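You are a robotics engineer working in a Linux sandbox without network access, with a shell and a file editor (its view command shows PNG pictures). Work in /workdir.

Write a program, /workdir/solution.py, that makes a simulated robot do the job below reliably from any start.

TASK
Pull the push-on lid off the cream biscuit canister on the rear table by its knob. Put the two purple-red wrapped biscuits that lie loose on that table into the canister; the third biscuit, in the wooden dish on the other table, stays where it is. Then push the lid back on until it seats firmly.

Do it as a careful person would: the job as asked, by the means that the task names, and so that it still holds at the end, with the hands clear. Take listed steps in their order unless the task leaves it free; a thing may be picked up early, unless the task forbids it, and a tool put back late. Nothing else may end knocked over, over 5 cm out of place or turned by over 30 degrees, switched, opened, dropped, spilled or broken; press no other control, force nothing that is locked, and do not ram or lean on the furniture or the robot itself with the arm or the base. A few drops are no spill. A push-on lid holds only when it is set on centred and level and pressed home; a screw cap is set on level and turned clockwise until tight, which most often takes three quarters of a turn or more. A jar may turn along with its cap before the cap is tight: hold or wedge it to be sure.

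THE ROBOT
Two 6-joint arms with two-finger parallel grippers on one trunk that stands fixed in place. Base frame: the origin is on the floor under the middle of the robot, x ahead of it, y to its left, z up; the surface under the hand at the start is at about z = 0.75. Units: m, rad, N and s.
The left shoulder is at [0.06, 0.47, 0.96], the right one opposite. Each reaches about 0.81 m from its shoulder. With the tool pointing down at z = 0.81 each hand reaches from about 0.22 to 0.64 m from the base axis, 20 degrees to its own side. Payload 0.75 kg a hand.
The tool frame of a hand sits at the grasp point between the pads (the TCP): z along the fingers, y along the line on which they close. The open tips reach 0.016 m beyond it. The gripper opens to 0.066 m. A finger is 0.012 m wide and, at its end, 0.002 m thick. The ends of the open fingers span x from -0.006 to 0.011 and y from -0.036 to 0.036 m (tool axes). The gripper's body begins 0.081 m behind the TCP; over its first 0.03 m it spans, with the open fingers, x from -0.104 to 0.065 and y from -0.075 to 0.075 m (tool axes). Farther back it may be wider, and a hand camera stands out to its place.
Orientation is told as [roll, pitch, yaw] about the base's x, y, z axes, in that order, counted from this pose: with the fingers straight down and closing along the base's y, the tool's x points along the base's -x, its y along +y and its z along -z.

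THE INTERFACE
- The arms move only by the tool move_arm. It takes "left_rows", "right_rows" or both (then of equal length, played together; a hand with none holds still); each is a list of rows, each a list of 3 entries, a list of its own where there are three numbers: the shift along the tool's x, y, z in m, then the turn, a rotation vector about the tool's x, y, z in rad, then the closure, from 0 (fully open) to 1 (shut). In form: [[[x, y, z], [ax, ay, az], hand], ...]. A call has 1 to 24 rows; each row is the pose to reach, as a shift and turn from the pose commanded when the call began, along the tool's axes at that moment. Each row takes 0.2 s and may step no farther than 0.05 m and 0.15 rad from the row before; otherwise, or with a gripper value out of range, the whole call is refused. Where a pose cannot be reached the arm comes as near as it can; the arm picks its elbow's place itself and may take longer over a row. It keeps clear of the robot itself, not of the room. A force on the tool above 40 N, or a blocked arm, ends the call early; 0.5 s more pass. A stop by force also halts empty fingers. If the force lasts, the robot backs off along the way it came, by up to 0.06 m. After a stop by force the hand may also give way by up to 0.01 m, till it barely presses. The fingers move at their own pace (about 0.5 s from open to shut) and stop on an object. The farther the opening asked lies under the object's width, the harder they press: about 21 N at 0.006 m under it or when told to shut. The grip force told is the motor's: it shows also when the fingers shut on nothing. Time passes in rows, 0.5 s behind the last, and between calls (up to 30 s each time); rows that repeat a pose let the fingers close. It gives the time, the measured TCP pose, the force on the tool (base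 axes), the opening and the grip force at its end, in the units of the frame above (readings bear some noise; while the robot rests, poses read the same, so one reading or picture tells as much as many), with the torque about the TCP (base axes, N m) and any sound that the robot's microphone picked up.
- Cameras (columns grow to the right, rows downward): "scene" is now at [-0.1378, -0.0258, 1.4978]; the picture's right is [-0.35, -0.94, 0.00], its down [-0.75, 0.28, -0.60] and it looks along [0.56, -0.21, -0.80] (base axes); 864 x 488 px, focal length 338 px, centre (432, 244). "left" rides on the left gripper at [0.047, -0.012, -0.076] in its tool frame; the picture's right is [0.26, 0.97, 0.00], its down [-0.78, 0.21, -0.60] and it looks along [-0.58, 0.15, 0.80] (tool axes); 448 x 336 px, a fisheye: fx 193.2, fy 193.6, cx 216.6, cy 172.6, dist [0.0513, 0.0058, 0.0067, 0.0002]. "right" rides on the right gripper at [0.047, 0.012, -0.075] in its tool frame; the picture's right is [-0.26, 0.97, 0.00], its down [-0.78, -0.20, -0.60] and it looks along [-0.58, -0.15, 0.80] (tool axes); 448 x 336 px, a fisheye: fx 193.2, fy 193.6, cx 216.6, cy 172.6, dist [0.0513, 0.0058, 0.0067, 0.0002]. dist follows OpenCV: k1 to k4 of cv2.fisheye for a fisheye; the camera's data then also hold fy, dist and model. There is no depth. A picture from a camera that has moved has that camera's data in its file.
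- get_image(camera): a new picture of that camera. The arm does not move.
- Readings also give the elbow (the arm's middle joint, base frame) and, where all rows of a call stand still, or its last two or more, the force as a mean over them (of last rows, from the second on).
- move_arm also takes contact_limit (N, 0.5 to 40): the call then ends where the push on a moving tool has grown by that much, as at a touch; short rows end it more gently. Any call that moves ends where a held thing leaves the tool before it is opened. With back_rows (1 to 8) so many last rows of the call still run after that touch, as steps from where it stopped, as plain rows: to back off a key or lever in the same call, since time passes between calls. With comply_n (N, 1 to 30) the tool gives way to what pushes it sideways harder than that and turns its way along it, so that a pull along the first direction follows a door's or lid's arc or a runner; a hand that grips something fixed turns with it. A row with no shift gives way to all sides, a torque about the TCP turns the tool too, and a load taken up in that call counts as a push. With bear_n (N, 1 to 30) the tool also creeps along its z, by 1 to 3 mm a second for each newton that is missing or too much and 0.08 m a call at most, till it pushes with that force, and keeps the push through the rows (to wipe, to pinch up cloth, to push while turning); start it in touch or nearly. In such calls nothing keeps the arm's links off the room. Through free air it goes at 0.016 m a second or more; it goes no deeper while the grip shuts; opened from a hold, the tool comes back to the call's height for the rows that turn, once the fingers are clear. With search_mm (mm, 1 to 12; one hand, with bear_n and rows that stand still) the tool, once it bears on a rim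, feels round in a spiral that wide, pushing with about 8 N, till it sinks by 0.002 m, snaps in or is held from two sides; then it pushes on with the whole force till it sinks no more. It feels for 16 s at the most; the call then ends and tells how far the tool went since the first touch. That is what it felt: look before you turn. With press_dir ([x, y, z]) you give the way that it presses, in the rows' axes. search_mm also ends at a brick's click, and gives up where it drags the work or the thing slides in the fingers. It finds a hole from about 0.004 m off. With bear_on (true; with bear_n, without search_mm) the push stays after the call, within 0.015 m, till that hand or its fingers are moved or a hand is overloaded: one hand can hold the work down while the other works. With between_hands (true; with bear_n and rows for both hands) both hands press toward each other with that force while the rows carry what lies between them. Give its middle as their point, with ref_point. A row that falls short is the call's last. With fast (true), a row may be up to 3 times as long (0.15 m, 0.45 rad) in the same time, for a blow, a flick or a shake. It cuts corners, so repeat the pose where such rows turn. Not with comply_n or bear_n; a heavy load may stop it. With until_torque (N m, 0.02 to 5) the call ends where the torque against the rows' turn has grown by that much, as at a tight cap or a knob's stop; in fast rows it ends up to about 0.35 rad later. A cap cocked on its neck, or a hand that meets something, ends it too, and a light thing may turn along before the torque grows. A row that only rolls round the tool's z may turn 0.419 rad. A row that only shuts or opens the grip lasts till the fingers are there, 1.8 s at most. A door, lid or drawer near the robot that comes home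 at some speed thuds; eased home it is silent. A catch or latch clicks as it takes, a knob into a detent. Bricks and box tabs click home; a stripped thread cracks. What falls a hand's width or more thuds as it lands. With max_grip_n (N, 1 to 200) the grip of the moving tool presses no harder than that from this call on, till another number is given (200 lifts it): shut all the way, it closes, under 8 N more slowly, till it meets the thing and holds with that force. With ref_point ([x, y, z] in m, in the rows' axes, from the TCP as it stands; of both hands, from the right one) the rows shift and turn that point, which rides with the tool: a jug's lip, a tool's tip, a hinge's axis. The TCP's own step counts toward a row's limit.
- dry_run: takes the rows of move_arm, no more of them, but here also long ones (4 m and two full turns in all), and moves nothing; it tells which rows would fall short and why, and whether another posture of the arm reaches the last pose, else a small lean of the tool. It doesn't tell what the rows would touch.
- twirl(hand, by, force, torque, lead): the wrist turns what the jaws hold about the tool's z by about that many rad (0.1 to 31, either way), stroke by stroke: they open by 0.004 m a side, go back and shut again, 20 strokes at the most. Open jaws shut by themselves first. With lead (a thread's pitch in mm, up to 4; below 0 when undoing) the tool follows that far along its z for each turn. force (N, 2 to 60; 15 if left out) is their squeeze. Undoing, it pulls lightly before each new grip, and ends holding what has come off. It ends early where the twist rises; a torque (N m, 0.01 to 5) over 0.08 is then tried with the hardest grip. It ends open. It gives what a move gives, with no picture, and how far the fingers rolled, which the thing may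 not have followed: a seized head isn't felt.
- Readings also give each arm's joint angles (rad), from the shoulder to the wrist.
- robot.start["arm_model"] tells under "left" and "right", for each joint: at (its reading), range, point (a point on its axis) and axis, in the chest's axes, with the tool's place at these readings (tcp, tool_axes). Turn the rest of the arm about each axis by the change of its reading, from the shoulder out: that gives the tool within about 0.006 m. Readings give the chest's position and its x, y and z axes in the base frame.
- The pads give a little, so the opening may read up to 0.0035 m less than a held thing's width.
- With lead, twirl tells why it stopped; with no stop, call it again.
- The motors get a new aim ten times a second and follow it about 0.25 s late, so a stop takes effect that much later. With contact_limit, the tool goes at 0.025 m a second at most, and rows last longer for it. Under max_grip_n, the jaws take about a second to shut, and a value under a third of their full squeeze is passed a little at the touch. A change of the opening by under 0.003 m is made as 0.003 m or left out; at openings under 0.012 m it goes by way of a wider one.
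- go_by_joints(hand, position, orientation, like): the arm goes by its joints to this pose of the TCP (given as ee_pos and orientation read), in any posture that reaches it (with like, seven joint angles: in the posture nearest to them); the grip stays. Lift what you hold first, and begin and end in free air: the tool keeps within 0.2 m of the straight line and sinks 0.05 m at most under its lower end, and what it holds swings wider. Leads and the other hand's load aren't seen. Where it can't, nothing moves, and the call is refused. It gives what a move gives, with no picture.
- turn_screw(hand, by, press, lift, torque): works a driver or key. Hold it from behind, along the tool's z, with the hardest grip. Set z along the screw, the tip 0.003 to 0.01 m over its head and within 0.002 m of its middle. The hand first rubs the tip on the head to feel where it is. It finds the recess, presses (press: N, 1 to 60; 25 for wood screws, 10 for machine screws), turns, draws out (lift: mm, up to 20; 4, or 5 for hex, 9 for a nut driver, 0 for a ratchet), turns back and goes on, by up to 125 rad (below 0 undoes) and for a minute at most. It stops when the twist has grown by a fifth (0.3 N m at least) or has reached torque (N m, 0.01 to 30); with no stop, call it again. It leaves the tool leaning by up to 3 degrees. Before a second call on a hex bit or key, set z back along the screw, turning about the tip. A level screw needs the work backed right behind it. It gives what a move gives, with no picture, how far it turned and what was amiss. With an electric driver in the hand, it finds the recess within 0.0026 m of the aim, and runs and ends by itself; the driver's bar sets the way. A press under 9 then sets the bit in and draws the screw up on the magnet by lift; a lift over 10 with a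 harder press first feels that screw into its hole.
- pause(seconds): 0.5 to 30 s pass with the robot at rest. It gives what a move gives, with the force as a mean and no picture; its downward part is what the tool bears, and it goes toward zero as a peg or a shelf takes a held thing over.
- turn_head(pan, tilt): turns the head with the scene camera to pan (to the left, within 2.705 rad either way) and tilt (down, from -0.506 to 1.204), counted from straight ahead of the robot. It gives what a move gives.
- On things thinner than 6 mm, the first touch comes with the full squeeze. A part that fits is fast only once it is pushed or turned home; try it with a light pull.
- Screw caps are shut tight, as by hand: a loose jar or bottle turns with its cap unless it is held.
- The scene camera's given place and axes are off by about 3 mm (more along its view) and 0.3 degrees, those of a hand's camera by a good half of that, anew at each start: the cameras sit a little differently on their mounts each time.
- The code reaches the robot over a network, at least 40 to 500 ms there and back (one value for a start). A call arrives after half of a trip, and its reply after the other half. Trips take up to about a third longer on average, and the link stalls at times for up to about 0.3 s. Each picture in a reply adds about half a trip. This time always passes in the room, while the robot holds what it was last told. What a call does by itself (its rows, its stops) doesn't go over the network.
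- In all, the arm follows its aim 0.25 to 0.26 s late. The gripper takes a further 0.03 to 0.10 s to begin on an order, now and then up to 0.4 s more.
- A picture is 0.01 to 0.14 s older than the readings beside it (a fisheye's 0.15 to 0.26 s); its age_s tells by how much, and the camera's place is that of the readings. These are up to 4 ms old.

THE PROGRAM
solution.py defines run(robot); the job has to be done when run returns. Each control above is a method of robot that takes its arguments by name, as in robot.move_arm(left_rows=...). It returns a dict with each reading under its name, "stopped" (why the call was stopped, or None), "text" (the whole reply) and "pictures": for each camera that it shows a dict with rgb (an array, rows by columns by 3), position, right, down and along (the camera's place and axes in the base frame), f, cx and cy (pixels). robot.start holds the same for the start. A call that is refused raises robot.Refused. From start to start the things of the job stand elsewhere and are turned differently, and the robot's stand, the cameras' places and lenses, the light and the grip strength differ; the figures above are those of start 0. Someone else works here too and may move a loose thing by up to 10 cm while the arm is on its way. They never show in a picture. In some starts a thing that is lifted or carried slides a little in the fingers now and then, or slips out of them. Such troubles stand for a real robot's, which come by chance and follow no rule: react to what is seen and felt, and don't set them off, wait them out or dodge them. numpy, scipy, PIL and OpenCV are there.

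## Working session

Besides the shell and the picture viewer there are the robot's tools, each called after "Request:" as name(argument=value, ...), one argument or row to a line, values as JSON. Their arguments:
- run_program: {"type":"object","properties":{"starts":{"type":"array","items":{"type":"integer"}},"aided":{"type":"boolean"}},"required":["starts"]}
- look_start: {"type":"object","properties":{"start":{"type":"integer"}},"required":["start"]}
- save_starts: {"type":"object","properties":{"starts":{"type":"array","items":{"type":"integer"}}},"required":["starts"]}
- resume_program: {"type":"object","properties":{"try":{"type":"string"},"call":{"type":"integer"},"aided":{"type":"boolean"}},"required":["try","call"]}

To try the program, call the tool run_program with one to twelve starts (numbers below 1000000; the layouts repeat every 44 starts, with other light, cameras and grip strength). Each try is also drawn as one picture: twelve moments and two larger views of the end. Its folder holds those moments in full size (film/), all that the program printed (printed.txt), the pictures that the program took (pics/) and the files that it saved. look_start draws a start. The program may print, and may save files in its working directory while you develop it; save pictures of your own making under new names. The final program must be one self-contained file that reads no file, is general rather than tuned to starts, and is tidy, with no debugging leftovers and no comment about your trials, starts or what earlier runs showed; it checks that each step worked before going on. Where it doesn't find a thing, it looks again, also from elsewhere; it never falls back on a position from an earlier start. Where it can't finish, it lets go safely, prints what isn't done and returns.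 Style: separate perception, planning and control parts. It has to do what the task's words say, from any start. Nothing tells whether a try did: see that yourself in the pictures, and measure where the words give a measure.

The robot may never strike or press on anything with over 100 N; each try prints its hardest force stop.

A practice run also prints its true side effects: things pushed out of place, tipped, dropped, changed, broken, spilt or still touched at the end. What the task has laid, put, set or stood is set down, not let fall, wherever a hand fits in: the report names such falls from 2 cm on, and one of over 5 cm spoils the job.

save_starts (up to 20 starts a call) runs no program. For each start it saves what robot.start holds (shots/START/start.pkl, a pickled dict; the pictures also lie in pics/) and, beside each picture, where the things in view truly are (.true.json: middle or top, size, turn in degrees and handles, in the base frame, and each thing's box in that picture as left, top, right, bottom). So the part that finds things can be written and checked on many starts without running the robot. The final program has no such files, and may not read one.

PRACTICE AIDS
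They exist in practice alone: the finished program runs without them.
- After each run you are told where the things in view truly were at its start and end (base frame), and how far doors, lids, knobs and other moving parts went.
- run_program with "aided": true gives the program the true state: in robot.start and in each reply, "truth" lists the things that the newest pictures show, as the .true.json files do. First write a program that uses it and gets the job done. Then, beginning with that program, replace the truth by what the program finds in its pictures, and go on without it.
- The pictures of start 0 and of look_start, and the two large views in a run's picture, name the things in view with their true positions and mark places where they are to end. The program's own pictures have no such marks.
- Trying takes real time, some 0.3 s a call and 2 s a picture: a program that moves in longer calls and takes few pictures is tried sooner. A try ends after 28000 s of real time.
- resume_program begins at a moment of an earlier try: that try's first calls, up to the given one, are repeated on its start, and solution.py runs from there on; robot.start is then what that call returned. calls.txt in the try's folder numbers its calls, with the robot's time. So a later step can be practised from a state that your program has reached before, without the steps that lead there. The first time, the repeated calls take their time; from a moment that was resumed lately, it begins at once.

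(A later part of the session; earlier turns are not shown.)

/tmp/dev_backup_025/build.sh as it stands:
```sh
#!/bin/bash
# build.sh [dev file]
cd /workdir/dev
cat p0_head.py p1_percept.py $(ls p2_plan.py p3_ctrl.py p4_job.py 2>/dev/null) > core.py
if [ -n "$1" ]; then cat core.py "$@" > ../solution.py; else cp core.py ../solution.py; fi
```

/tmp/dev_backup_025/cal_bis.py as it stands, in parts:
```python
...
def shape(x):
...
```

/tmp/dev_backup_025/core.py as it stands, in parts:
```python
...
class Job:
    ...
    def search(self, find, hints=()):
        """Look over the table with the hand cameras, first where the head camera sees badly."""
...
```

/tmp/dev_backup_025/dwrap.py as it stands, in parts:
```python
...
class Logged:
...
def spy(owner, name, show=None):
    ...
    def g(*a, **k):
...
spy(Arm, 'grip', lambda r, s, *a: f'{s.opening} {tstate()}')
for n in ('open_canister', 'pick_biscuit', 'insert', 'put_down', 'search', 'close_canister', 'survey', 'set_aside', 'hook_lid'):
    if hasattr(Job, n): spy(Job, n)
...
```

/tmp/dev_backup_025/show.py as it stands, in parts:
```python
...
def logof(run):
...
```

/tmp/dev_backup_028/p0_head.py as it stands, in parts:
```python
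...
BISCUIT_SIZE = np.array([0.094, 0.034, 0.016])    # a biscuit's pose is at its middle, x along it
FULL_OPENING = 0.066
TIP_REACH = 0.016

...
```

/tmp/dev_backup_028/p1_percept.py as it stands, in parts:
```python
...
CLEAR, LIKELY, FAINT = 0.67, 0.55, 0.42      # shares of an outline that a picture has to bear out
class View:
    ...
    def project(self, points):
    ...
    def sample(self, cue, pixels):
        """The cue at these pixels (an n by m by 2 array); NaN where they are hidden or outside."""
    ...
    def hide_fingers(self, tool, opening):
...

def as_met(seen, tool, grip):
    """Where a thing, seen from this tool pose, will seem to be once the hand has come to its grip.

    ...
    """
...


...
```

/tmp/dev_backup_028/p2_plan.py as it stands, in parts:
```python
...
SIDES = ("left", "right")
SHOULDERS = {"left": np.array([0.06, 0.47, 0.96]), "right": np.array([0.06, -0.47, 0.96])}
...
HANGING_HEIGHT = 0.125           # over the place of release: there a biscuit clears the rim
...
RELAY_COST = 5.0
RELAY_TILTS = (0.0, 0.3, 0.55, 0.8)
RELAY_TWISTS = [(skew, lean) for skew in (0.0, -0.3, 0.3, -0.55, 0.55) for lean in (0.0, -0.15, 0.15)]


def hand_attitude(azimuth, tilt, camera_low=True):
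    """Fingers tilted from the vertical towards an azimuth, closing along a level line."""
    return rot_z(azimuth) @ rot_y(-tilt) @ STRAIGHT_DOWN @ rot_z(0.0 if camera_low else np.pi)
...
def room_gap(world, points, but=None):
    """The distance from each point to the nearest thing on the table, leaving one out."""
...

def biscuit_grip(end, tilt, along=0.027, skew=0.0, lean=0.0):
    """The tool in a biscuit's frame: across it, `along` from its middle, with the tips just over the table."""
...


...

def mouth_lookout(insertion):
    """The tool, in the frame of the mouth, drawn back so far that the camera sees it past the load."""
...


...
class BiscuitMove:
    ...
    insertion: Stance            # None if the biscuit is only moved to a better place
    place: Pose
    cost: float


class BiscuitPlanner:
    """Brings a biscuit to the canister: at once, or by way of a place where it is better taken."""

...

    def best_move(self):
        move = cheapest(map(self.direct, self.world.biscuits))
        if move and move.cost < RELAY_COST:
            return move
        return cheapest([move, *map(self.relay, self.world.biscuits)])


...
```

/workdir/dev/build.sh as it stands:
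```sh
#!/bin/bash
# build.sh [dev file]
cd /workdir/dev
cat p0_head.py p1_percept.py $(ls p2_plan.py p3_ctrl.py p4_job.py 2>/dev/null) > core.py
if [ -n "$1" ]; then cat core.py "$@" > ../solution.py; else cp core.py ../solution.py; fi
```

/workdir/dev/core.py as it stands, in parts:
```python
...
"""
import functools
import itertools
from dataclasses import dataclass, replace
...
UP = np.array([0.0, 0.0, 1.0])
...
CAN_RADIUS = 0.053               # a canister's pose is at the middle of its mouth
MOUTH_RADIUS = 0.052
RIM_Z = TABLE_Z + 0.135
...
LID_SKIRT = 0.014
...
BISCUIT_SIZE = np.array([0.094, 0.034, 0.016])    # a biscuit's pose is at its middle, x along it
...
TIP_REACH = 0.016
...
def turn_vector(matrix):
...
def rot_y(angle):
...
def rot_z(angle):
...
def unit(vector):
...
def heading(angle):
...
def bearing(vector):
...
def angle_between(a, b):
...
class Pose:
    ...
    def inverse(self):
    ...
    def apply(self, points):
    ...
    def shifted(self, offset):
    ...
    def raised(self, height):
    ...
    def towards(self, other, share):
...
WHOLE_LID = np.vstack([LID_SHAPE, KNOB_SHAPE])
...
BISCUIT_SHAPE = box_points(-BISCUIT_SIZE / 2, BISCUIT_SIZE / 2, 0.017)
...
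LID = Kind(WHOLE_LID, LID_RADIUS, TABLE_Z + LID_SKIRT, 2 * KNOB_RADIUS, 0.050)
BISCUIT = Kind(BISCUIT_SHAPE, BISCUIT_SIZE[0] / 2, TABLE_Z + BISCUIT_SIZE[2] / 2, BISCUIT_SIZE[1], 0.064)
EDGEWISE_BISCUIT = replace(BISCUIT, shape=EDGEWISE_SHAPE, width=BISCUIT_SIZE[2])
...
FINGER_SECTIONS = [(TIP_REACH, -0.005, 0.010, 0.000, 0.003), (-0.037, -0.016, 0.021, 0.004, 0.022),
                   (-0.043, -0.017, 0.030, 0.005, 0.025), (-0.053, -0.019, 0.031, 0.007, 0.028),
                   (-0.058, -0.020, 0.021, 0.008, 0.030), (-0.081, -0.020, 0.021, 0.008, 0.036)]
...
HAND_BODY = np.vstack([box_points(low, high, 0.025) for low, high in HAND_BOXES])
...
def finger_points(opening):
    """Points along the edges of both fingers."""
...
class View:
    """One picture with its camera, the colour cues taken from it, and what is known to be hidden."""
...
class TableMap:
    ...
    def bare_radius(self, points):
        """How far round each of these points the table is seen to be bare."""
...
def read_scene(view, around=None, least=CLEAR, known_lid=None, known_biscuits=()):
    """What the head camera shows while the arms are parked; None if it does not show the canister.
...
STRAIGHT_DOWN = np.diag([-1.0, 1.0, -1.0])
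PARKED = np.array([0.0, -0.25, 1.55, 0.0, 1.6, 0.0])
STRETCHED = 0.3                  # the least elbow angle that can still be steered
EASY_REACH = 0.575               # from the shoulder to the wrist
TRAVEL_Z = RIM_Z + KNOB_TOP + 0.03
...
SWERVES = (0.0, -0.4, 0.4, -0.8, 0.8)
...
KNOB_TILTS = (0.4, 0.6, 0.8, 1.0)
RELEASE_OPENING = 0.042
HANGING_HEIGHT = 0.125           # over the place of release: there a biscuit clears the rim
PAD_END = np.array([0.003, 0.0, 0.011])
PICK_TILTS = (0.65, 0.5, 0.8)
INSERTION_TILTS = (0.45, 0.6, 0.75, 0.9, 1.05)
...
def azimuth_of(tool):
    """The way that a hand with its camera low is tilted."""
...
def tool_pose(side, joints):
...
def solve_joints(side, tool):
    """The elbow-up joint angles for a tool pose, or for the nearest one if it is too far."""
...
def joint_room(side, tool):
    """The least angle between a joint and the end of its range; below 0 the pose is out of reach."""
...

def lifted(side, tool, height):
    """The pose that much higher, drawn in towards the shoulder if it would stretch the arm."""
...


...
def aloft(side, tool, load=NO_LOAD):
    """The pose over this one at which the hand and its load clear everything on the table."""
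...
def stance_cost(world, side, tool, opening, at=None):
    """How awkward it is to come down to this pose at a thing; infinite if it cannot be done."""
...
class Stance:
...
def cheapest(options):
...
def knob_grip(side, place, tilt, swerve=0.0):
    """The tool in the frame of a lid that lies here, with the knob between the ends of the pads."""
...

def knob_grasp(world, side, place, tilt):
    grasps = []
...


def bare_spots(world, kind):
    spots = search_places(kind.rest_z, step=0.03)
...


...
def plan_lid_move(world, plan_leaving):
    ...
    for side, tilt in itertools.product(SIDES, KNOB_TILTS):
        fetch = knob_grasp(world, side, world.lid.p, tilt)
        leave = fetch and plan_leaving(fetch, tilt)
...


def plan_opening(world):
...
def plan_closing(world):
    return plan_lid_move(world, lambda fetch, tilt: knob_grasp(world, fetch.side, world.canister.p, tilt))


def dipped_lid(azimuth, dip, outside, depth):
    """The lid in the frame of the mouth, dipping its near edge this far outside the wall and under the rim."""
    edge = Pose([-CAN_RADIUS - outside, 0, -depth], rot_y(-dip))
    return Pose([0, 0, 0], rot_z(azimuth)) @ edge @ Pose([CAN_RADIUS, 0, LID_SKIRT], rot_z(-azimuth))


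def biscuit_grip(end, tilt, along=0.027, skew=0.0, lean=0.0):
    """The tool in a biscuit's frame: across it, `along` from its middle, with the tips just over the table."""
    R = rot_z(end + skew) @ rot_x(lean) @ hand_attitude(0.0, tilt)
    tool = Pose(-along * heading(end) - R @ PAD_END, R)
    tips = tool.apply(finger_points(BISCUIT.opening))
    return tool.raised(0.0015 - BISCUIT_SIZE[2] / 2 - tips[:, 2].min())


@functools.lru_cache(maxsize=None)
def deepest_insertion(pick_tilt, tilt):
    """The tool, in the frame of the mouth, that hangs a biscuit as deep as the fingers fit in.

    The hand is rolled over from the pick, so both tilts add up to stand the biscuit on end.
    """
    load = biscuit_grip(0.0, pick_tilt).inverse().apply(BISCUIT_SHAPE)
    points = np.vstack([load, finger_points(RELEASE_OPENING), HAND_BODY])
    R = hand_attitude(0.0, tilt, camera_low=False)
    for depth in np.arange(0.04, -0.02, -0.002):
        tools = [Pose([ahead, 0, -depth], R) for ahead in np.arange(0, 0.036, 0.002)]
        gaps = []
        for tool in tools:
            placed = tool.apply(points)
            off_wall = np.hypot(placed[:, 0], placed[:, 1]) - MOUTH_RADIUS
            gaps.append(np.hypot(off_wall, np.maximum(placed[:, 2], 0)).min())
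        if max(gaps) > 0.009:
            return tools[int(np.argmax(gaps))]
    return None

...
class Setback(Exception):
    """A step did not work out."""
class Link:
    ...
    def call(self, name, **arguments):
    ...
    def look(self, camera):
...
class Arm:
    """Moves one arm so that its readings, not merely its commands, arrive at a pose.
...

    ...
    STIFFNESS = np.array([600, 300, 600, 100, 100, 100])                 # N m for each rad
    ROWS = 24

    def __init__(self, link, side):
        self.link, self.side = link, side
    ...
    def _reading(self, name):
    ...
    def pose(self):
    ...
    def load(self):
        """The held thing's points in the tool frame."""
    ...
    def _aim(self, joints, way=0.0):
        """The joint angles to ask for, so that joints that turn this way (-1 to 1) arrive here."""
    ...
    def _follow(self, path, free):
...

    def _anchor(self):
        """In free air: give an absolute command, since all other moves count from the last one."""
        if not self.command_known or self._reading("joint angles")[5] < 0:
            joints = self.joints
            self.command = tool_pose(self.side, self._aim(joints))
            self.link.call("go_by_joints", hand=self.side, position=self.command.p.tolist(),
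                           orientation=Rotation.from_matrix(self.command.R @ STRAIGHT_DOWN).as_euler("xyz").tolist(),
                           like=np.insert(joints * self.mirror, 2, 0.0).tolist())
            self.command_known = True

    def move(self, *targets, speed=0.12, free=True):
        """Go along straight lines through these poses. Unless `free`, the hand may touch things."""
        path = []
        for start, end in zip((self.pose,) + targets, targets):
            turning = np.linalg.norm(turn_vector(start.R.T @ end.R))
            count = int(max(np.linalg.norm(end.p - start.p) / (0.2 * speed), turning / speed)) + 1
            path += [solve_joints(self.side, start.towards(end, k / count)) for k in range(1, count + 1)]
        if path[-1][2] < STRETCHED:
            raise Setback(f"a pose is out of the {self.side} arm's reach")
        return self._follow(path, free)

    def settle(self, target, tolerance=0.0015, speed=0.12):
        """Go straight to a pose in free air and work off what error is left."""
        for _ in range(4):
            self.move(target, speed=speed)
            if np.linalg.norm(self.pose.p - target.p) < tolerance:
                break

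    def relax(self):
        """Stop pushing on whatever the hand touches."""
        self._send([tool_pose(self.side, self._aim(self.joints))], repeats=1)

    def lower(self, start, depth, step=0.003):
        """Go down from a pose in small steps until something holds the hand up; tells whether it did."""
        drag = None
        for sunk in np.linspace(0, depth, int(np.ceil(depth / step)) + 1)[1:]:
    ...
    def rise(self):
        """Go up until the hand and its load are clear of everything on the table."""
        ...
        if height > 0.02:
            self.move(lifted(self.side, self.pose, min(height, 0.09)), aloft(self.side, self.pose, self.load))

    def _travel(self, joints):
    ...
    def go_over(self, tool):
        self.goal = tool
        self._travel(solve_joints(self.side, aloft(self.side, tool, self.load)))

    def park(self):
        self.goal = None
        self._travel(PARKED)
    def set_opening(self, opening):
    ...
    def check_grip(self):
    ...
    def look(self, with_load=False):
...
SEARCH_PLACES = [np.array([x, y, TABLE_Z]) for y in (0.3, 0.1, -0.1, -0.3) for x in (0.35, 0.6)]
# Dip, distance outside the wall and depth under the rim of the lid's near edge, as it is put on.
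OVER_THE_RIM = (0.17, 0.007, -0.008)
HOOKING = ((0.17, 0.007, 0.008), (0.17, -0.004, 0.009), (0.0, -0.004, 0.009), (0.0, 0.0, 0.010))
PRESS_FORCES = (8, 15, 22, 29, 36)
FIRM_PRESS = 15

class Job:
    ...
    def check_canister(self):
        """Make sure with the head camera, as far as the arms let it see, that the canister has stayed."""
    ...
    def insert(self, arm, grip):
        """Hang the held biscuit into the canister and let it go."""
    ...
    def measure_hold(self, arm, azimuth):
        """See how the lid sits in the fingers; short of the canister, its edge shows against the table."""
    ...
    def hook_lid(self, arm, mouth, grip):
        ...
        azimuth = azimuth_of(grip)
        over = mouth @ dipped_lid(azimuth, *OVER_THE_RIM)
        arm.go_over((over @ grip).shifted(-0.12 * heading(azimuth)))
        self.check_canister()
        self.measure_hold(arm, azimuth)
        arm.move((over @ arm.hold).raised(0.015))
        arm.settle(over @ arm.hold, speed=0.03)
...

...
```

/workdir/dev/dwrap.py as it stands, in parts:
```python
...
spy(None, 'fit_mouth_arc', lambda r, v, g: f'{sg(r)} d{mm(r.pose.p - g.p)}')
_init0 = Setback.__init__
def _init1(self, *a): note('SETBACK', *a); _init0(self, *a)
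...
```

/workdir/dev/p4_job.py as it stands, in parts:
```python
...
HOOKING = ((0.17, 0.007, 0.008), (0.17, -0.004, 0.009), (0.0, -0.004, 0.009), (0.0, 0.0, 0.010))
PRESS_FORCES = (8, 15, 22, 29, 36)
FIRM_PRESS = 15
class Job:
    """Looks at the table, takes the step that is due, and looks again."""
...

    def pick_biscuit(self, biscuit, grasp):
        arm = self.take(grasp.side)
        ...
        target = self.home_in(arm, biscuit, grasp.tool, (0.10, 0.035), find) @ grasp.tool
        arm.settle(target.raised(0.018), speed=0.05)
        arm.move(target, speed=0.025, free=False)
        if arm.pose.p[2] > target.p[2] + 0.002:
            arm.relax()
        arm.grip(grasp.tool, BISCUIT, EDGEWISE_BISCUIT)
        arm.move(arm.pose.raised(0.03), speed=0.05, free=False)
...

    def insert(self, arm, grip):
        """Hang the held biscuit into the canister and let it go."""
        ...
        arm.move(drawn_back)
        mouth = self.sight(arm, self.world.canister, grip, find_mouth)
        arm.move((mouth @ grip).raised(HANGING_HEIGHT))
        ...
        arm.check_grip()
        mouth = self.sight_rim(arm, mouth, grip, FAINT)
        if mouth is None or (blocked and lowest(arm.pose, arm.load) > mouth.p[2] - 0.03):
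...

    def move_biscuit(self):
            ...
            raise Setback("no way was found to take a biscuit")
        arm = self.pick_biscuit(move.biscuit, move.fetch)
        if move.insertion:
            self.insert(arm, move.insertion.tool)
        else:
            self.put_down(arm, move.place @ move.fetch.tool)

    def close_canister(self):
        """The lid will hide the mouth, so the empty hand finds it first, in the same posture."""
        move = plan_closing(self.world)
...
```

```bash
cd /workdir/dev; python - <<'E'
import re
p=open('p2_plan.py').read()
old=p[p.index('def knob_grasp('):p.index('def bare_spots(')]
new='''def dipped_lid(azimuth, dip, outside, depth):
    """The lid in the frame of the mouth, dipping its near edge this far outside the wall and under the rim."""
    edge = Pose([-CAN_RADIUS - outside, 0, -depth], rot_y(-dip))
    return Pose([0, 0, 0], rot_z(azimuth)) @ edge @ Pose([CAN_RADIUS, 0, LID_SKIRT], rot_z(-azimuth))


def lid_approach(mouth, grip):
    """The tool with the dipped lid: short of the canister, and over its rim."""
    azimuth = azimuth_of(grip)
    over = mouth @ dipped_lid(azimuth, *OVER_THE_RIM) @ grip
    return over.shifted(-0.12 * heading(azimuth)), over


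def approach_cost(side, mouth, grip):
    """Dipping the lid straightens the wrist, which has to keep some room for a lid that sits askew."""
    short, over = lid_approach(mouth, grip)
    room = min(joint_room(side, pose) for pose in (aloft(side, short, grip.inverse().apply(WHOLE_LID)), over))
    return np.inf if room < 0.05 else 15 * max(0.25 - room, 0)


def knob_grasp(world, side, lid, tilt):
    """The best grip on a lid in this pose. On the canister, it must also serve to put the lid on."""
    grasps = []
    for swerve in SWERVES:
        grip = knob_grip(side, lid.p, tilt, swerve)
        cost = stance_cost(world, side, Pose(lid.p) @ grip, LID.opening, world.lid)
        if lid.p[2] >= RIM_Z:
            cost += approach_cost(side, lid, grip)
        grasps.append(Stance(side, grip, cost + abs(swerve)))
    return cheapest(grasps)


'''
i=p.index('def dipped_lid('); j=p.index('def biscuit_grip(')
p=p[:i]+p[j:]
p=p.replace(old,new)
p=p.replace('knob_grasp(world, side, world.lid.p, tilt)','knob_grasp(world, side, world.lid, tilt)').replace('knob_grasp(world, fetch.side, world.canister.p, tilt)','knob_grasp(world, fetch.side, world.canister, tilt)')
p=p.replace('''        grip = knob_grip(side, lid.p, tilt, swerve)
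        cost = stance_cost(world, side, Pose(lid.p) @ grip, LID.opening, world.lid)
        if lid.p[2] >= RIM_Z:''','''        grip = knob_grip(side, lid.p, tilt, swerve)
        cost = stance_cost(world, side, lid @ grip, LID.opening, world.lid)
        if lid.p[2] > RIM_Z - LID_SKIRT:''')
p=p.replace('''RELEASE_OPENING = 0.042
''','''# Dip, distance outside the wall and depth under the rim of the lid's near edge, as it is put on.
OVER_THE_RIM = (0.17, 0.007, -0.008)
HOOKING = ((0.17, 0.007, 0.008), (0.17, -0.004, 0.009), (0.0, -0.004, 0.009), (0.0, 0.0, 0.010))
RELEASE_OPENING = 0.042
''')
open('p2_plan.py','w').write(p)
j=open('p4_job.py').read()
a=j.index("# Dip, distance outside"); b=j.index('PRESS_FORCES')
j=j[:a]+j[b:]
j=j.replace('''        over = mouth @ dipped_lid(azimuth, *OVER_THE_RIM)
        arm.go_over((over @ grip).shifted(-0.12 * heading(azimuth)))
        self.check_canister()
        self.measure_hold(arm, azimuth)
''','''        arm.go_over(lid_approach(mouth, grip)[0])
        self.check_canister()
        self.measure_hold(arm, azimuth)
        over = mouth @ dipped_lid(azimuth, *OVER_THE_RIM)
''')
open('p4_job.py','w').write(j)
E
grep -n "found_lid\|known_lid" p*.py | head -20; ./build.sh dwrap.py
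cat > t_plan2.py <<'E'
import pickle,time,sys
from core import *
import core
from multiprocessing import Pool
np.set_printoptions(precision=2,suppress=True)
D=pickle.load(open('survey.pkl','rb'))
def tl(g): return round(np.degrees(angle_between(g.tool.axis,-UP)))
AC=core.approach_cost
def one(s):
    pic,th=D[s]; o=f'{s}'; prev=None
    for ac in (lambda *a:0,AC):
        core.approach_cost=ac
        W=read_scene(View(pic)); m=plan_opening(W)
        if not m: o+=' NOPLAN'; continue
        W.lid=Pose((m.leave.tool@m.fetch.tool.inverse()).p); W.is_open=True; W.biscuits=[]
        c=plan_closing(W); g=c.leave.tool; sh,ov=lid_approach(W.canister,g)
        rooms=[joint_room(c.leave.side,x) for x in (aloft(c.leave.side,sh,g.inverse().apply(WHOLE_LID)),ov)]
        t=f' | op {m.fetch.side[0]}{tl(m.fetch)} {m.cost:.1f} cl {c.leave.side[0]}{tl(c.leave)} {c.cost:.1f} room {np.array(rooms)}'
        if t!=prev: o+=t
        prev=t
    return o
if __name__=='__main__': print('\n'.join(Pool(2).map(one,sorted(D))))
E
python t_plan2.py
```

```text
p1_percept.py:393:def read_scene(view, around=None, least=CLEAR, known_lid=None, known_biscuits=()):
p1_percept.py:407:        lid = find_lid(view, LID.rest_z) or known_lid
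p4_job.py:21:        self.found_lid = None            # what only a hand camera has shown
p4_job.py:46:            world = read_scene(self.link.look("scene"), around, least, self.found_lid, self.found_biscuits)
p4_job.py:99:        self.found_lid = self.search_table(lambda view, place: find_lid(view, LID.rest_z, place, 0.15))
p4_job.py:100:        if self.found_lid is None:
p4_job.py:166:        self.found_lid = None
0 | op r23 0.0 cl r23 0.3 room [0.59 0.56]
1 | op r23 0.8 cl r23 1.1 room [0.59 0.56]
2 | op l23 0.2 cl l23 0.5 room [0.62 0.66]
3 | op r46 1.0 cl r46 1.4 room [0.06 0.15] | op l34 1.6 cl l34 1.1 room [0.37 0.45]
4 | op r46 0.8 cl r46 1.2 room [0.05 0.13] | op l34 1.3 cl l34 1.3 room [0.36 0.44]
5 | op l23 1.0 cl l23 1.1 room [0.58 0.53]
6 | op r57 1.8 cl r57 2.2 room [-0.54 -0.54] | op l23 1.9 cl l23 1.1 room [0.59 0.43]
7 | op l23 0.0 cl l23 0.3 room [0.59 0.56]
8 | op l23 0.2 cl l23 0.3 room [0.59 0.43]
9 | op r23 0.8 cl r23 1.1 room [0.6  0.59]
10 | op l34 2.1 cl l34 1.0 room [0.36 0.1 ] | op l34 2.1 cl l34 1.0 room [0.56 0.4 ]
11 | op r34 0.9 cl r34 1.3 room [0.33 0.37]
12 | op r34 1.2 cl r34 1.3 room [0.35 0.43]
13 | op r23 0.1 cl r23 0.3 room [0.6  0.59]
14 | op r23 0.6 cl r23 0.5 room [0.59 0.57]
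15 | op l23 0.0 cl l23 0.3 room [0.62 0.65]
16 | op l23 0.9 cl l23 0.3 room [0.58 0.54]
17 | op l46 0.9 cl l46 1.2 room [0.05 0.13] | op l46 1.4 cl l46 1.7 room [0.53 0.46]
18 | op r23 0.6 cl r23 0.9 room [0.58 0.54]
19 | op r46 1.0 cl r46 1.4 room [0.04 0.1 ] | op r46 1.4 cl r46 1.8 room [0.53 0.44]
20 | op r23 0.2 cl r23 0.5 room [0.59 0.55]
21 | op r23 0.1 cl r23 0.4 room [0.62 0.66]
22 | op l23 0.0 cl l23 0.3 room [0.59 0.56]
23 | op r46 0.9 cl r46 1.3 room [0.07 0.17] | op l23 1.0 cl l23 1.1 room [0.6 0.6]
24 | op r23 0.2 cl r23 0.6 room [0.63 0.65]
25 | op r23 0.8 cl r23 1.1 room [0.62 0.65]
26 | op r34 0.9 cl r34 1.3 room [0.35 0.41]
27 | op l23 0.0 cl l23 0.3 room [0.59 0.56]
28 | op r46 1.4 cl r46 1.8 room [0.08 0.2 ] | op l23 1.5 cl l23 0.3 room [0.58 0.53]
29 | op l23 1.3 cl l23 1.1 room [0.63 0.63]
30 | op l23 0.0 cl l23 0.3 room [0.6  0.61]
31 | op r46 0.8 cl r46 1.2 room [0.04 0.1 ] | op r46 1.2 cl r46 1.6 room [0.53 0.44]
```

```bash
cd /workdir/dev; python - <<'E'
c=open('p3_ctrl.py').read()
old=c[c.index('    def _anchor(self):'):c.index('    def settle(')]
new='''    def _anchor(self):
        """In free air: give an absolute command, since all other moves count from the last one.

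        This also rights a wrist that has bent over backwards. If it is refused here, it can wait.
        """
        if self.command_known and self._reading("joint angles")[5] > 0:
            return
        joints = self.joints
        aim = tool_pose(self.side, self._aim(joints))
        with contextlib.suppress(Setback):
            self.link.call("go_by_joints", hand=self.side, position=aim.p.tolist(),
                           orientation=Rotation.from_matrix(aim.R @ STRAIGHT_DOWN).as_euler("xyz").tolist(),
                           like=np.insert(joints * self.mirror, 2, 0.0).tolist())
            self.command, self.command_known = aim, True

    def _check_reach(self, tool):
        if not can_be_steered(solve_joints(self.side, tool)):
            raise Setback(f"a pose is out of the {self.side} arm's reach")

    def _lines(self, targets, speed):
        """Joint angles along straight lines through these poses."""
        path = []
        for start, end in zip((self.pose,) + targets, targets):
            turning = np.linalg.norm(turn_vector(start.R.T @ end.R))
            count = int(max(np.linalg.norm(end.p - start.p) / (0.2 * speed), turning / speed)) + 1
            path += [solve_joints(self.side, start.towards(end, k / count)) for k in range(1, count + 1)]
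        return path

    def move(self, *targets, speed=PACE, free=True):
        """Go along straight lines through these poses. Unless `free`, the hand may touch things."""
        for target in targets:
            self._check_reach(target)
        return self._follow(self._lines(targets, speed), free)

'''
c=c.replace(old,new)
c=c.replace("def settle(self, target, tolerance=0.0015, speed=0.12):","def settle(self, target, tolerance=0.0015, speed=PACE):")
c=c.replace("    ROWS = 24\n","    ROWS = 24\n    PACE = 0.12                                                          # m a second\n")
c=c.replace('''            self.move(lifted(self.side, self.pose, min(height, 0.09)), aloft(self.side, self.pose, self.load))
''','''            targets = lifted(self.side, self.pose, min(height, 0.09)), aloft(self.side, self.pose, self.load)
            self._follow(self._lines(targets, self.PACE), free=True)
''')
c=c.replace('''        self.goal = tool
        self._travel(solve_joints(self.side, aloft(self.side, tool, self.load)))
''','''        self.goal = tool
        over = aloft(self.side, tool, self.load)
        self._check_reach(over)
        self._travel(solve_joints(self.side, over))
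''')
open('p3_ctrl.py','w').write(c)
p=open('p2_plan.py').read()
p=p.replace("STRETCHED = 0.3                  # the least elbow angle that can still be steered\n","")
p=p.replace('''def lifted(side, tool, height):''','''def can_be_steered(joints):
    """Whether the elbow is still bent, and the rolling joints are short of their stops."""
    return joints[2] > 0.3 and max(abs(joints[3]), abs(joints[5])) < 3.0


def lifted(side, tool, height):''')
open('p2_plan.py','w').write(p)
h=open('p0_head.py').read()
h=h.replace("import functools\n","import contextlib\nimport functools\n")
open('p0_head.py','w').write(h)
E
./build.sh dwrap.py
cat > t_ins.py <<'E'
from core import *
for pt in PICK_TILTS:
  for t in INSERTION_TILTS:
    g=deepest_insertion(pt,t)
    if g is None: continue
    hold=biscuit_grip(0.,pt); o=f'{pt} {t} tool{(g.p*1000).round()}'
    for piv in (-8,0,15,25):
        pad=Pose(PAD_END); B=g@pad@Pose([0,0,0],rot_y(np.radians(piv)))@pad.inverse()@hold.inverse()
        o+=f' | {piv}: tip{(B.apply([[.047,0,0]])[0][[0,2]]*1000).round()} a{np.degrees(angle_between(B.R[:,0],g.axis)):.0f}'
    print(o)
E
python t_ins.py
```

```text
0.65 0.45 tool[ 12.   0. -18.] | -8: tip[-22. -88.] a61 | 0: tip[-13. -93.] a53 | 15: tip[  6. -99.] a38 | 25: tip[  19. -101.] a28
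0.65 0.6 tool[ 14.   0. -12.] | -8: tip[ -9. -86.] a61 | 0: tip[  1. -90.] a53 | 15: tip[ 20. -93.] a38 | 25: tip[ 33. -93.] a28
0.65 0.75 tool[16.  0. -8.] | -8: tip[  5. -85.] a61 | 0: tip[ 15. -87.] a53 | 15: tip[ 34. -88.] a38 | 25: tip[ 47. -85.] a28
0.65 0.9 tool[16.  0. -2.] | -8: tip[ 16. -80.] a61 | 0: tip[ 27. -81.] a53 | 15: tip[ 46. -78.] a38 | 25: tip[ 58. -73.] a28
0.65 1.05 tool[8. 0. 6.] | -8: tip[ 20. -71.] a61 | 0: tip[ 30. -70.] a53 | 15: tip[ 49. -65.] a38 | 25: tip[ 60. -58.] a28
0.5 0.45 tool[ 12.   0. -18.] | -8: tip[-31. -81.] a69 | 0: tip[-23. -88.] a61 | 15: tip[ -5. -96.] a46 | 25: tip[   7. -100.] a36
0.5 0.6 tool[ 12.   0. -12.] | -8: tip[-21. -81.] a69 | 0: tip[-12. -86.] a61 | 15: tip[  7. -92.] a46 | 25: tip[ 19. -93.] a36
0.5 0.75 tool[14.  0. -6.] | -8: tip[ -8. -79.] a69 | 0: tip[  2. -83.] a61 | 15: tip[ 21. -86.] a46 | 25: tip[ 33. -85.] a36
0.5 0.9 tool[16.  0. -2.] | -8: tip[  5. -77.] a69 | 0: tip[ 15. -80.] a61 | 15: tip[ 34. -80.] a46 | 25: tip[ 47. -78.] a36
0.5 1.05 tool[18.  0.  4.] | -8: tip[ 18. -72.] a69 | 0: tip[ 29. -73.] a61 | 15: tip[ 48. -70.] a46 | 25: tip[ 60. -66.] a36
0.8 0.45 tool[ 16.   0. -20.] | -8: tip[ -8. -96.] a52 | 0: tip[  2. -99.] a44 | 15: tip[  21. -103.] a29 | 25: tip[  34. -102.] a19
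0.8 0.6 tool[ 16.   0. -14.] | -8: tip[  4. -92.] a52 | 0: tip[ 14. -95.] a44 | 15: tip[ 33. -95.] a29 | 25: tip[ 46. -92.] a19
0.8 0.75 tool[16.  0. -8.] | -8: tip[ 16. -87.] a52 | 0: tip[ 26. -88.] a44 | 15: tip[ 45. -85.] a29 | 25: tip[ 57. -81.] a19
0.8 0.9 tool[8. 0. 2.] | -8: tip[ 20. -77.] a52 | 0: tip[ 30. -76.] a44 | 15: tip[ 49. -70.] a29 | 25: tip[ 60. -64.] a19
```

```bash
cd /workdir/dev; python - <<'E'
p=open('p1_percept.py').read()
p=p.replace('''def as_met(seen, tool, grip):''','''def measure_droop(view, biscuit):
    """How far a held biscuit has turned from this pose about its held end, away from the camera.

    Its far shoulder makes an edge that runs across between the fingers. A biscuit that shows
    no such edge is seen end-on, and has turned by at least the last of the angles tried.
    """
    pivot = Pose([-BISCUIT_HOLD, 0, 0])
    shoulder = np.array([[0.028, y, 0.007] for y in np.linspace(-0.011, 0.011, 9)]) - pivot.p
    droops = np.arange(-0.3, 0.4, 0.015)
    pixels = view.project([(biscuit @ pivot).apply(shoulder @ rot_y(droop).T) for droop in droops])
    colours = np.stack([view.sample(cue, pixels) for cue in ("gloom", "tint", "red")], -1) * [1, 2, 3]
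    contrast = np.median(np.nan_to_num(np.linalg.norm(colours[6:] - colours[:-6], axis=-1)), 1)
    return droops[3 + np.argmax(np.append(contrast > max(0.15, 0.6 * contrast.max()), True))]


def as_met(seen, tool, grip):''')
open('p1_percept.py','w').write(p)
h=open('p0_head.py').read()
h=h.replace("FULL_OPENING = 0.066\n","BISCUIT_HOLD = 0.027             # from its middle, where it is held to be hung into the canister\nFULL_OPENING = 0.066\n")
open('p0_head.py','w').write(h)
p=open('p2_plan.py').read()
p=p.replace("along=0.027,","along=BISCUIT_HOLD,")
open('p2_plan.py','w').write(p)
E
./build.sh dwrap.py
cat > t_piv3.py <<'E'
from dbg import *
import pickle
R=pickle.load(open('/tmp/piv.pkl','rb')); A=[r for r in R if r['n']==0]
O=[]
for r in A:
    v=View(r['pic']); v.hide_fingers(r['tool'],r['w'])
    B=r['tool']@biscuit_grip(0.,r['tilt']).inverse()
    O.append((round(np.degrees(measure_droop(v,B))),None if r['piv'] is None else round(r['piv']),r['run'][1:3]+'_'+r['run'][9:],r['i'],r['tilt']))
O.sort(key=lambda o:-o[0]); print(O[:14]); print(O[-8:]); print(np.histogram([o[0] for o in O],np.arange(-18,25,3)))
E
python t_piv3.py
```

```text
[(21, 25, '29_91', 56, 0.65), (15, 13, '24_62', 127, 0.65), (15, 11, '26_100', 82, 0.5), (14, 5, '24_53', 87, 0.5), (12, 10, '23_48', 56, 0.5), (10, 7, '18_3', 137, 0.5), (10, None, '25_65', 89, 0.65), (10, 6, '29_99', 90, 0.5), (9, 9, '21_16', 52, 0.5), (9, 7, '21_16', 117, 0.5), (9, 4, '21_18', 50, 0.5), (9, 3, '22_26', 88, 0.5), (9, 4, '23_49', 95, 0.5), (8, 3, '22_30', 151, 0.5)]
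[(-14, 7, '20_5', 134, 0.5), (-14, -8, '21_6', 149, 0.65), (-14, -4, '22_27', 51, 0.8), (-15, -6, '23_51', 78, 0.5), (-15, -4, '27_116', 128, 0.5), (-15, -7, '29_90', 55, 0.65), (-15, -2, '29_93', 121, 0.65), (-15, -6, '29_95', 91, 0.5)]
(array([ 0,  8,  3,  8, 18, 58, 21, 26, 33,  8,  2,  2,  0,  1]), array([-18, -15, -12,  -9,  -6,  -3,   0,   3,   6,   9,  12,  15,  18,  21,  24]))
```

```bash
cd /workdir/dev; python - <<'E'
p=open('p1_percept.py').read()
p=p.replace("def measure_droop(view, biscuit):","def measure_droop(view, kind, biscuit):")
p=p.replace('''    shoulder = np.array([[0.028, y, 0.007] for y in np.linspace(-0.011, 0.011, 9)]) - pivot.p
''','''    shoulder = np.array([[0.028, y * kind.width, kind.shape[:, 2].max() - 0.001]
                         for y in np.linspace(-0.32, 0.32, 9)]) - pivot.p
''')
open('p1_percept.py','w').write(p)
p=open('p2_plan.py').read()
p=p.replace('''def mouth_lookout(insertion):''','''def mouth_entry(insertion, load):
    """The tool, in the frame of the mouth, with the biscuit's lower end a little short of being over the middle.

    That leaves room for a biscuit that has drooped in the fingers.
    """
    points, ahead = insertion.apply(load), unit(insertion.axis * [1, 1, 0])
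    end = points[points[:, 2] < points[:, 2].min() + 0.012].mean(0)
    return insertion.shifted(HANGING_HEIGHT * UP - max(end @ ahead + 0.008, 0) * ahead)


def mouth_lookout(insertion):''')
open('p2_plan.py','w').write(p)
j=open('p4_job.py').read()
old=j[j.index("        arm.settle(target.raised(0.018), speed=0.05)"):j.index("        arm.grip(grasp.tool, BISCUIT, EDGEWISE_BISCUIT)")]
j=j.replace(old,'''        arm.settle(target.raised(0.018), speed=0.05)
        arm.lower(target.raised(0.018), 0.028, step=0.004)
''')
old=j[j.index("        mouth = self.sight(arm, self.world.canister, grip, find_mouth)"):j.index("        mouth = self.sight_rim(arm, mouth, grip, FAINT)")]
j=j.replace(old,'''        self.check_biscuit(arm)
        mouth = self.sight(arm, self.world.canister, grip, find_mouth)
        arm.move((mouth @ grip).raised(HANGING_HEIGHT))
        mouth = self.sight_rim(arm, mouth, grip, LIKELY) or mouth
        entry = mouth @ mouth_entry(grip, arm.load)
        arm.settle(entry, tolerance=0.004)
        blocked = arm.lower(entry, HANGING_HEIGHT - 0.035, step=0.012)
        arm.check_grip()
        if not blocked:
            arm.move((mouth @ grip).raised(0.035), speed=0.05, free=False)
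''')
j=j.replace('''    def insert(self, arm, grip):''','''    def check_biscuit(self, arm):
        arm.check_grip()
        if measure_droop(arm.look(with_load=True), arm.held, arm.pose @ arm.hold.inverse()) > MOST_DROOP:
            raise Setback("the biscuit has turned in the fingers")

    def insert(self, arm, grip):''')
j=j.replace("PRESS_FORCES = (","MOST_DROOP = 0.32\nPRESS_FORCES = (")
open('p4_job.py','w').write(j)
w=open('dwrap.py').read()
w=w.replace("_init0 = Setback","spy(None, 'measure_droop', lambda r, *a: f'{np.degrees(r):.0f}')\n_init0 = Setback")
open('dwrap.py','w').write(w)
E
./build.sh dwrap.py; sed -i 's/measure_droop(v,B)/measure_droop(v,BISCUIT,B)/' t_piv3.py; python t_piv3.py | head -1 | cut -c1-200
python - <<'E'
from dbg import *
log=logof('028_start88')
for i in (46,48,58):
    v,tool,r=load('028_start88',i,log)
    print([round(np.degrees(measure_droop(v,EDGEWISE_BISCUIT,tool@biscuit_grip(0.,t).inverse()))) for t in PICK_TILTS], angle_between(load('028_start88',37,log)[1].axis,-UP))
for pt in PICK_TILTS:
  for t in INSERTION_TILTS:
    g=deepest_insertion(pt,t)
    if g is None: continue
    load_=biscuit_grip(0.,pt).inverse().apply(BISCUIT_SHAPE); e=mouth_entry(g,load_); low=e.raised(.035-HANGING_HEIGHT)
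    P=low.apply(np.vstack([load_,finger_points(.034),HAND_BODY])); gap=np.hypot(np.hypot(P[:,0],P[:,1])-MOUTH_RADIUS,np.maximum(P[:,2],0)).min()
    print(pt,t,((e.p-g.p)*1000).round()[0],round(gap*1000),end='; ')
E
```

```text
[(21, 25, '29_91', 56, 0.65), (15, 13, '24_62', 127, 0.65), (15, 11, '26_100', 82, 0.5), (14, 5, '24_53', 87, 0.5), (12, 10, '23_48', 56, 0.5), (10, 7, '18_3', 137, 0.5), (10, None, '25_65', 89, 0.65)
[-4, 5, -13] 0.6440805777444814
[-4, 5, -13] 0.6440805777444814
[-8, 2, -15] 0.6440805777444814
0.65 0.45 0.0 19; 0.65 0.6 -9.0 26; 0.65 0.75 -23.0 29; 0.65 0.9 -35.0 29; 0.65 1.05 -38.0 26; 0.5 0.45 0.0 18; 0.5 0.6 0.0 23; 0.5 0.75 -10.0 28; 0.5 0.9 -23.0 29; 0.5 1.05 -37.0 29; 0.8 0.45 -10.0 23; 0.8 0.6 -22.0 28; 0.8 0.75 -34.0 27; 0.8 0.9 -38.0 25; 
```

```bash
cd /workdir/dev; cat > d_high.py <<'E'
# the first pick of a biscuit is made too shallow, so that it droops
_lower1 = Arm.lower
HIGH = [True]
def _lower2(self, start, depth, step=0.003):
    if depth == 0.028 and HIGH:
        HIGH.pop(); _lower1(self, start, depth, step)
        self.move(self.pose.raised(0.0085), speed=0.02, free=False)
        return True
    return _lower1(self, start, depth, step)
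Arm.lower = _lower2
E
./build.sh dwrap.py d_high.py
```

```text
(no output)
```

Request:
run_program(
  starts=[91,94,105,111],
  aided=true,
)

```text
start 91: the program ran to its end; ended at 317 s after 206 calls; force stops 0; side effects: none; picture: runs/032_start91/film.png
truly, at the start (base frame, m): biscuit canister middle [0.553, 0.015, 0.817], turned -113.0 degrees; wrapped biscuit middle [0.338, -0.137, 0.758], turned 63.0 degrees; wrapped biscuit middle [0.454, 0.219, 0.758], turned 20.0 degrees; lid middle [0.553, 0.015, 0.893], turned -113.0 degrees
truly, at the end (base frame, m): biscuit canister middle [0.554, 0.014, 0.817], turned -116.0 degrees; plastic wrapping film middle [0.508, 0.48, 0.754], its own corners [[0.669, 0.426, 0.758], [0.592, 0.63, 0.754], [0.354, 0.524, 0.762], [0.425, 0.371, 0.782]], 90% lying open
truly, parts that move: glasses case lid turns from 0 (shut) to 95 (open) degrees: -0 at the start, -0 to -0 on the way, -0 at the end
Done: both biscuits are in the canister, and the lid has snapped home.
END unseen bis[0.554, 0.014, 0.817]t0 wra[0.553, 0.012, 0.788]t164 [[0.553, 0.012, 0.788]]

start 94: the program ran to its end; ended at 403 s after 203 calls; force stops 0; side effects: none; picture: runs/032_start94/film.png
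truly, at the start (base frame, m): biscuit canister middle [0.428, 0.155, 0.817], turned -175.0 degrees; wrapped biscuit middle [0.369, -0.053, 0.758], turned 54.0 degrees; wrapped biscuit middle [0.608, 0.282, 0.758], turned -31.0 degrees; lid middle [0.428, 0.155, 0.893], turned -175.0 degrees; plastic wrapping film middle [0.508, 0.48, 0.754], its own corners [[0.669, 0.426, 0.758], [0.592, 0.63, 0.754], [0.354, 0.524, 0.762], [0.425, 0.371, 0.782]], 90% lying open
truly, at the end (base frame, m): biscuit canister middle [0.429, 0.157, 0.817], turned -174.0 degrees; lid middle [0.429, 0.157, 0.893], turned -177.0 degrees; glass pebble middle [0.317, 0.404, 0.753], turned -70.0 degrees; glass pebble middle [0.317, 0.364, 0.753], turned 170.0 degrees; plastic wrapping film middle [0.508, 0.48, 0.754], its own corners [[0.669, 0.426, 0.758], [0.592, 0.63, 0.754], [0.354, 0.524, 0.762], [0.425, 0.371, 0.782]], 90% lying open; glass pebble middle [0.339, 0.349, 0.753], turned 130.0 degrees
truly, parts that move: glasses case lid turns from 0 (shut) to 95 (open) degrees: -0 at the start, -0 to -0 on the way, -0 at the end
Done: both biscuits are in the canister, and the lid has snapped home.
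END lid[0. 0. 0.] t0 can[0.429, 0.157, 0.817] t0 [[0.429, 0.155, 0.77]]

start 105: the program ran to its end; ended at 379 s after 212 calls; force stops 0; side effects: none; picture: runs/032_start105/film.png
truly, at the start (base frame, m): biscuit canister middle [0.573, 0.008, 0.817], turned 18.0 degrees; wrapped biscuit middle [0.422, -0.157, 0.758], turned -164.0 degrees; wrapped biscuit middle [0.64, 0.189, 0.758], turned -122.0 degrees; lid middle [0.573, 0.008, 0.893], turned 18.0 degrees
truly, at the end (base frame, m): biscuit canister middle [0.573, 0.008, 0.817], turned 18.0 degrees; plastic wrapping film middle [0.558, 0.48, 0.754], its own corners [[0.72, 0.426, 0.758], [0.642, 0.629, 0.754], [0.404, 0.524, 0.762], [0.475, 0.371, 0.782]], 90% lying open
truly, parts that move: glasses case lid turns from 0 (shut) to 95 (open) degrees: -0 at the start, -0 to -0 on the way, -0 at the end
Done: both biscuits are in the canister, and the lid has snapped home.
END unseen bis[0.573, 0.008, 0.817]t0 wra[0.572, 0.009, 0.77]t167 wra[0.572, -0.003, 0.793]t145 [[0.572, 0.009, 0.77], [0.572, -0.003, 0.793]]

start 111: the program ran to its end; ended at 277 s after 171 calls; force stops 0; side effects: none; picture: runs/032_start111/film.png
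truly, at the start (base frame, m): biscuit canister middle [0.496, 0.072, 0.817], turned 102.0 degrees; wrapped biscuit middle [0.389, -0.13, 0.758], turned -102.0 degrees; wrapped biscuit middle [0.546, 0.22, 0.758], turned -174.0 degrees; lid middle [0.496, 0.072, 0.893], turned 102.0 degrees
truly, at the end (base frame, m): biscuit canister middle [0.496, 0.072, 0.817], turned 102.0 degrees; plastic wrapping film middle [0.458, 0.48, 0.754], its own corners [[0.619, 0.426, 0.758], [0.542, 0.63, 0.754], [0.304, 0.524, 0.762], [0.375, 0.371, 0.782]], 90% lying open
truly, parts that move: glasses case lid turns from 0 (shut) to 95 (open) degrees: -0 at the start, -0 to -0 on the way, -0 at the end
Done: both biscuits are in the canister, and the lid has snapped home.
END unseen bis[0.496, 0.072, 0.817]t0 wra[0.496, 0.073, 0.77]t166 [[0.496, 0.073, 0.77]]
```

```bash
cd /workdir/dev; cat > t_pick.py <<'E'
import sys,glob,re
for d in sorted(glob.glob(f'../runs/{sys.argv[1]}*')):
    N=open(d+'/notes.txt').read().splitlines(); o=d[8:]+': '
    for k,l in enumerate(N):
        if ' grip 0.03' in l or ' grip 0.01' in l and ' lower ' in N[k-1]:
            m=re.search(r'lower (\w+) sunk \[(.*?)\]',N[k-1]); o+=f" [{m.group(1)[0]}{float(m.group(2).split()[2]):.0f}" if m else ' [?'
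        if 'measure_droop' in l: o+=' d'+l.split()[-1]
        if 'fit_mouth_arc' in l: o+=' a'+re.search(r'sup(\S+)',l).group(1)[1:]
        if 'SETBACK' in l: o+=' SB:'+l[12:50]
    print(o)
E
python t_pick.py 032; python - <<'E'
from dbg import *
log=logof('032_start91'); N=open('../runs/032_start91/notes.txt').read().splitlines()
i=[int(l[:3]) for l in N if ' grip 0.03' in l][-1]
for k in range(i-9,i+2):
    r=log[k][2]; s=[x[:-5] for x in log[k][1] if x.endswith('_rows')]
    if s: print(k,r[s[0]+'_ee_pos'],r[s[0]+'_wrist_force'])
E
```

```text
032_start105:  [T21 d4 a.92 a.67 [T19 [T24 d-6 a.00 a.75
032_start111:  [T21 d3 a.94 a.72 [T24 d-7 a.81 a.00
032_start91:  [T21 d7 a.00 a.72 [T22 [T23 d-15 a.00 a.75
032_start94:  [T19 d-15 a.11 a.83 [T22 [F24 d-15 a.75 a.00
128 [0.3577, 0.0505, 0.7973] [-6.8, 9.7, 5.1]
129 [0.3578, 0.0506, 0.7926] [-7.3, 7.2, 5.8]
130 [0.3577, 0.0509, 0.788] [-8.0, 9.2, 4.9]
131 [0.3589, 0.0497, 0.7861] [1.9, 0.0, 4.3]
132 [0.3576, 0.0512, 0.7796] [-1.0, 1.4, 5.3]
133 [0.3578, 0.0518, 0.7766] [0.4, -0.2, 4.9]
134 [0.3583, 0.0521, 0.7745] [3.6, 0.1, 7.0]
135 [0.36, 0.0503, 0.7745] [-10.0, 14.0, 15.2]
136 [0.3604, 0.0504, 0.7746] [-5.4, 2.9, -0.9]
137 [0.3616, 0.051, 0.775] [-4.5, 3.5, -0.2]
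138 [0.3625, 0.0514, 0.8035] [7.7, -8.2, -9.5]
```

```bash
cd /workdir/dev; sed -i "s/group(1)\[1:\]/group(1)/" t_pick.py; python - <<'E'
p=open('p2_plan.py').read()
p=p.replace('''RELAY_TWISTS = [''','''DRAG_TILTS = (0.6, 0.8, 1.0)
RELAY_TWISTS = [''')
p=p.replace('''DRAG_TILTS = (0.6, 0.8, 1.0)
RELAY_TWISTS = [(skew, lean) for skew in (0.0, -0.3, 0.3, -0.55, 0.55) for lean in (0.0, -0.15, 0.15)]
''','''RELAY_TWISTS = [(skew, lean) for skew in (0.0, -0.3, 0.3, -0.55, 0.55) for lean in (0.0, -0.15, 0.15)]
DRAG_TILTS = (0.6, 0.8, 1.0)
DRAG_LENGTH = 0.09
DRAG_OPENING = 0.014
''')
p=p.replace('''    place: Pose
    cost: float


class BiscuitPlanner:''','''    place: Pose
    cost: float
    dragged: bool = False        # to that place, instead of being carried


class BiscuitPlanner:''')
p=p.replace('''    def best_move(self):
        move = cheapest(map(self.direct, self.world.biscuits))
        if move and move.cost < RELAY_COST:
            return move
        return cheapest([move, *map(self.relay, self.world.biscuits)])
''','''    def drag(self, biscuit):
        """For a biscuit that no grip gets at: the fingertips rest on its middle and draw it into the open."""
        moves = []
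        for side, tilt, swerve, veer in itertools.product(SIDES, DRAG_TILTS, SWERVES, np.arange(-2.0, 2.1, 0.5)):
            radial = bearing(biscuit.p - SHOULDERS[side])
            R = hand_attitude(radial + swerve - biscuit.yaw, tilt)
            touch = Pose(BISCUIT_SIZE[2] / 2 * UP - R @ [FINGER_SECTIONS[0][2], 0, TIP_REACH], R)
            way = [biscuit.shifted(-share * DRAG_LENGTH * heading(radial + veer)) for share in (0, 0.3, 0.6, 1)]
            gaps = [room_gap(self.world, place.apply(BISCUIT_SHAPE), biscuit).min() for place in way]
            if min(gaps[1:]) > min(gaps[0], 0.01) and self.world.table.bare_radius(way[-1].p) > 0.03:
                cost = sum(stance_cost(self.world, side, place @ touch, DRAG_OPENING, biscuit) for place in way[::3])
                cost += abs(swerve) + abs(veer) + 100 * max(0.04 - gaps[-1], 0)
                moves.append(BiscuitMove(biscuit, Stance(side, touch, cost), None, way[-1], cost, dragged=True))
        return cheapest(moves)

    def best_move(self):
        biscuits = self.world.biscuits
        move = cheapest(map(self.direct, biscuits))
        if move and move.cost < RELAY_COST:
            return move
        return cheapest([move, *map(self.relay, biscuits)]) or cheapest(map(self.drag, biscuits))
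''')
open('p2_plan.py','w').write(p)
j=open('p4_job.py').read()
old=j[j.index("    def pick_biscuit("):j.index("    def check_biscuit(")]
j=j.replace(old,'''    def touch_down(self, biscuit, stance, opening):
        """Lower the fingertips at a biscuit until they rest on it or on the table beside it."""
        arm = self.take(stance.side)
        arm.set_opening(BISCUIT.opening)
        arm.go_over(biscuit @ stance.tool)
        self.check_canister()
        self.found_biscuits = []
        find = functools.partial(find_biscuit, yaw=biscuit.yaw)
        above = (self.home_in(arm, biscuit, stance.tool, (0.10, 0.035), find) @ stance.tool).raised(0.018)
        arm.set_opening(opening)
        arm.settle(above, speed=0.05)
        arm.lower(above, 0.028, step=0.004)
        return arm

    def pick_biscuit(self, move):
        arm = self.touch_down(move.biscuit, move.fetch, BISCUIT.opening)
        arm.grip(move.fetch.tool, BISCUIT, EDGEWISE_BISCUIT)
        arm.move(arm.pose.raised(0.03), speed=0.05, free=False)
        arm.check_grip()
        return arm

    def drag_biscuit(self, move):
        arm = self.touch_down(move.biscuit, move.fetch, DRAG_OPENING)
        bearing_down = arm.pose.raised(-0.005)
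        arm.move(bearing_down, bearing_down.shifted(move.place.p - move.biscuit.p), speed=0.04, free=False)
        arm.rise()

''')
j=j.replace('''        arm = self.pick_biscuit(move.biscuit, move.fetch)
        if move.insertion:
            self.insert(arm, move.insertion.tool)
        else:
            self.put_down(arm, move.place @ move.fetch.tool)
''','''        if move.insertion:
            self.insert(self.pick_biscuit(move), move.insertion.tool)
        elif move.dragged:
            self.drag_biscuit(move)
        else:
            self.put_down(self.pick_biscuit(move), move.place @ move.fetch.tool)
''')
open('p4_job.py','w').write(j)
w=open('dwrap.py').read()
w=w.replace("'pick_biscuit', 'insert',","'pick_biscuit', 'drag_biscuit', 'insert',")
open('dwrap.py','w').write(w)
E
cat > d_one.py <<'E'
_init2 = Job.__init__
def _init3(self, robot):
    _init2(self, robot); self.stowed = 1; self.link.sounds = 'pop'
Job.__init__ = _init3
E
./build.sh dwrap.py d_one.py
python - <<'E'
from dbg import *
import time
v,_,_=load('029_start91',145); W=read_scene(v); t0=time.time(); m=BiscuitPlanner(W).best_move()
print(time.time()-t0,m.dragged,m.fetch.side,m.cost,m.biscuit.p,m.place.p,np.degrees(angle_between(m.fetch.tool.axis,-UP)))
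E
```

```text
3.4871785640716553 True right 3.178997735546884 [ 0.6266 -0.0933  0.758 ] [ 0.537  -0.1011  0.758 ] 45.836623610465864
```

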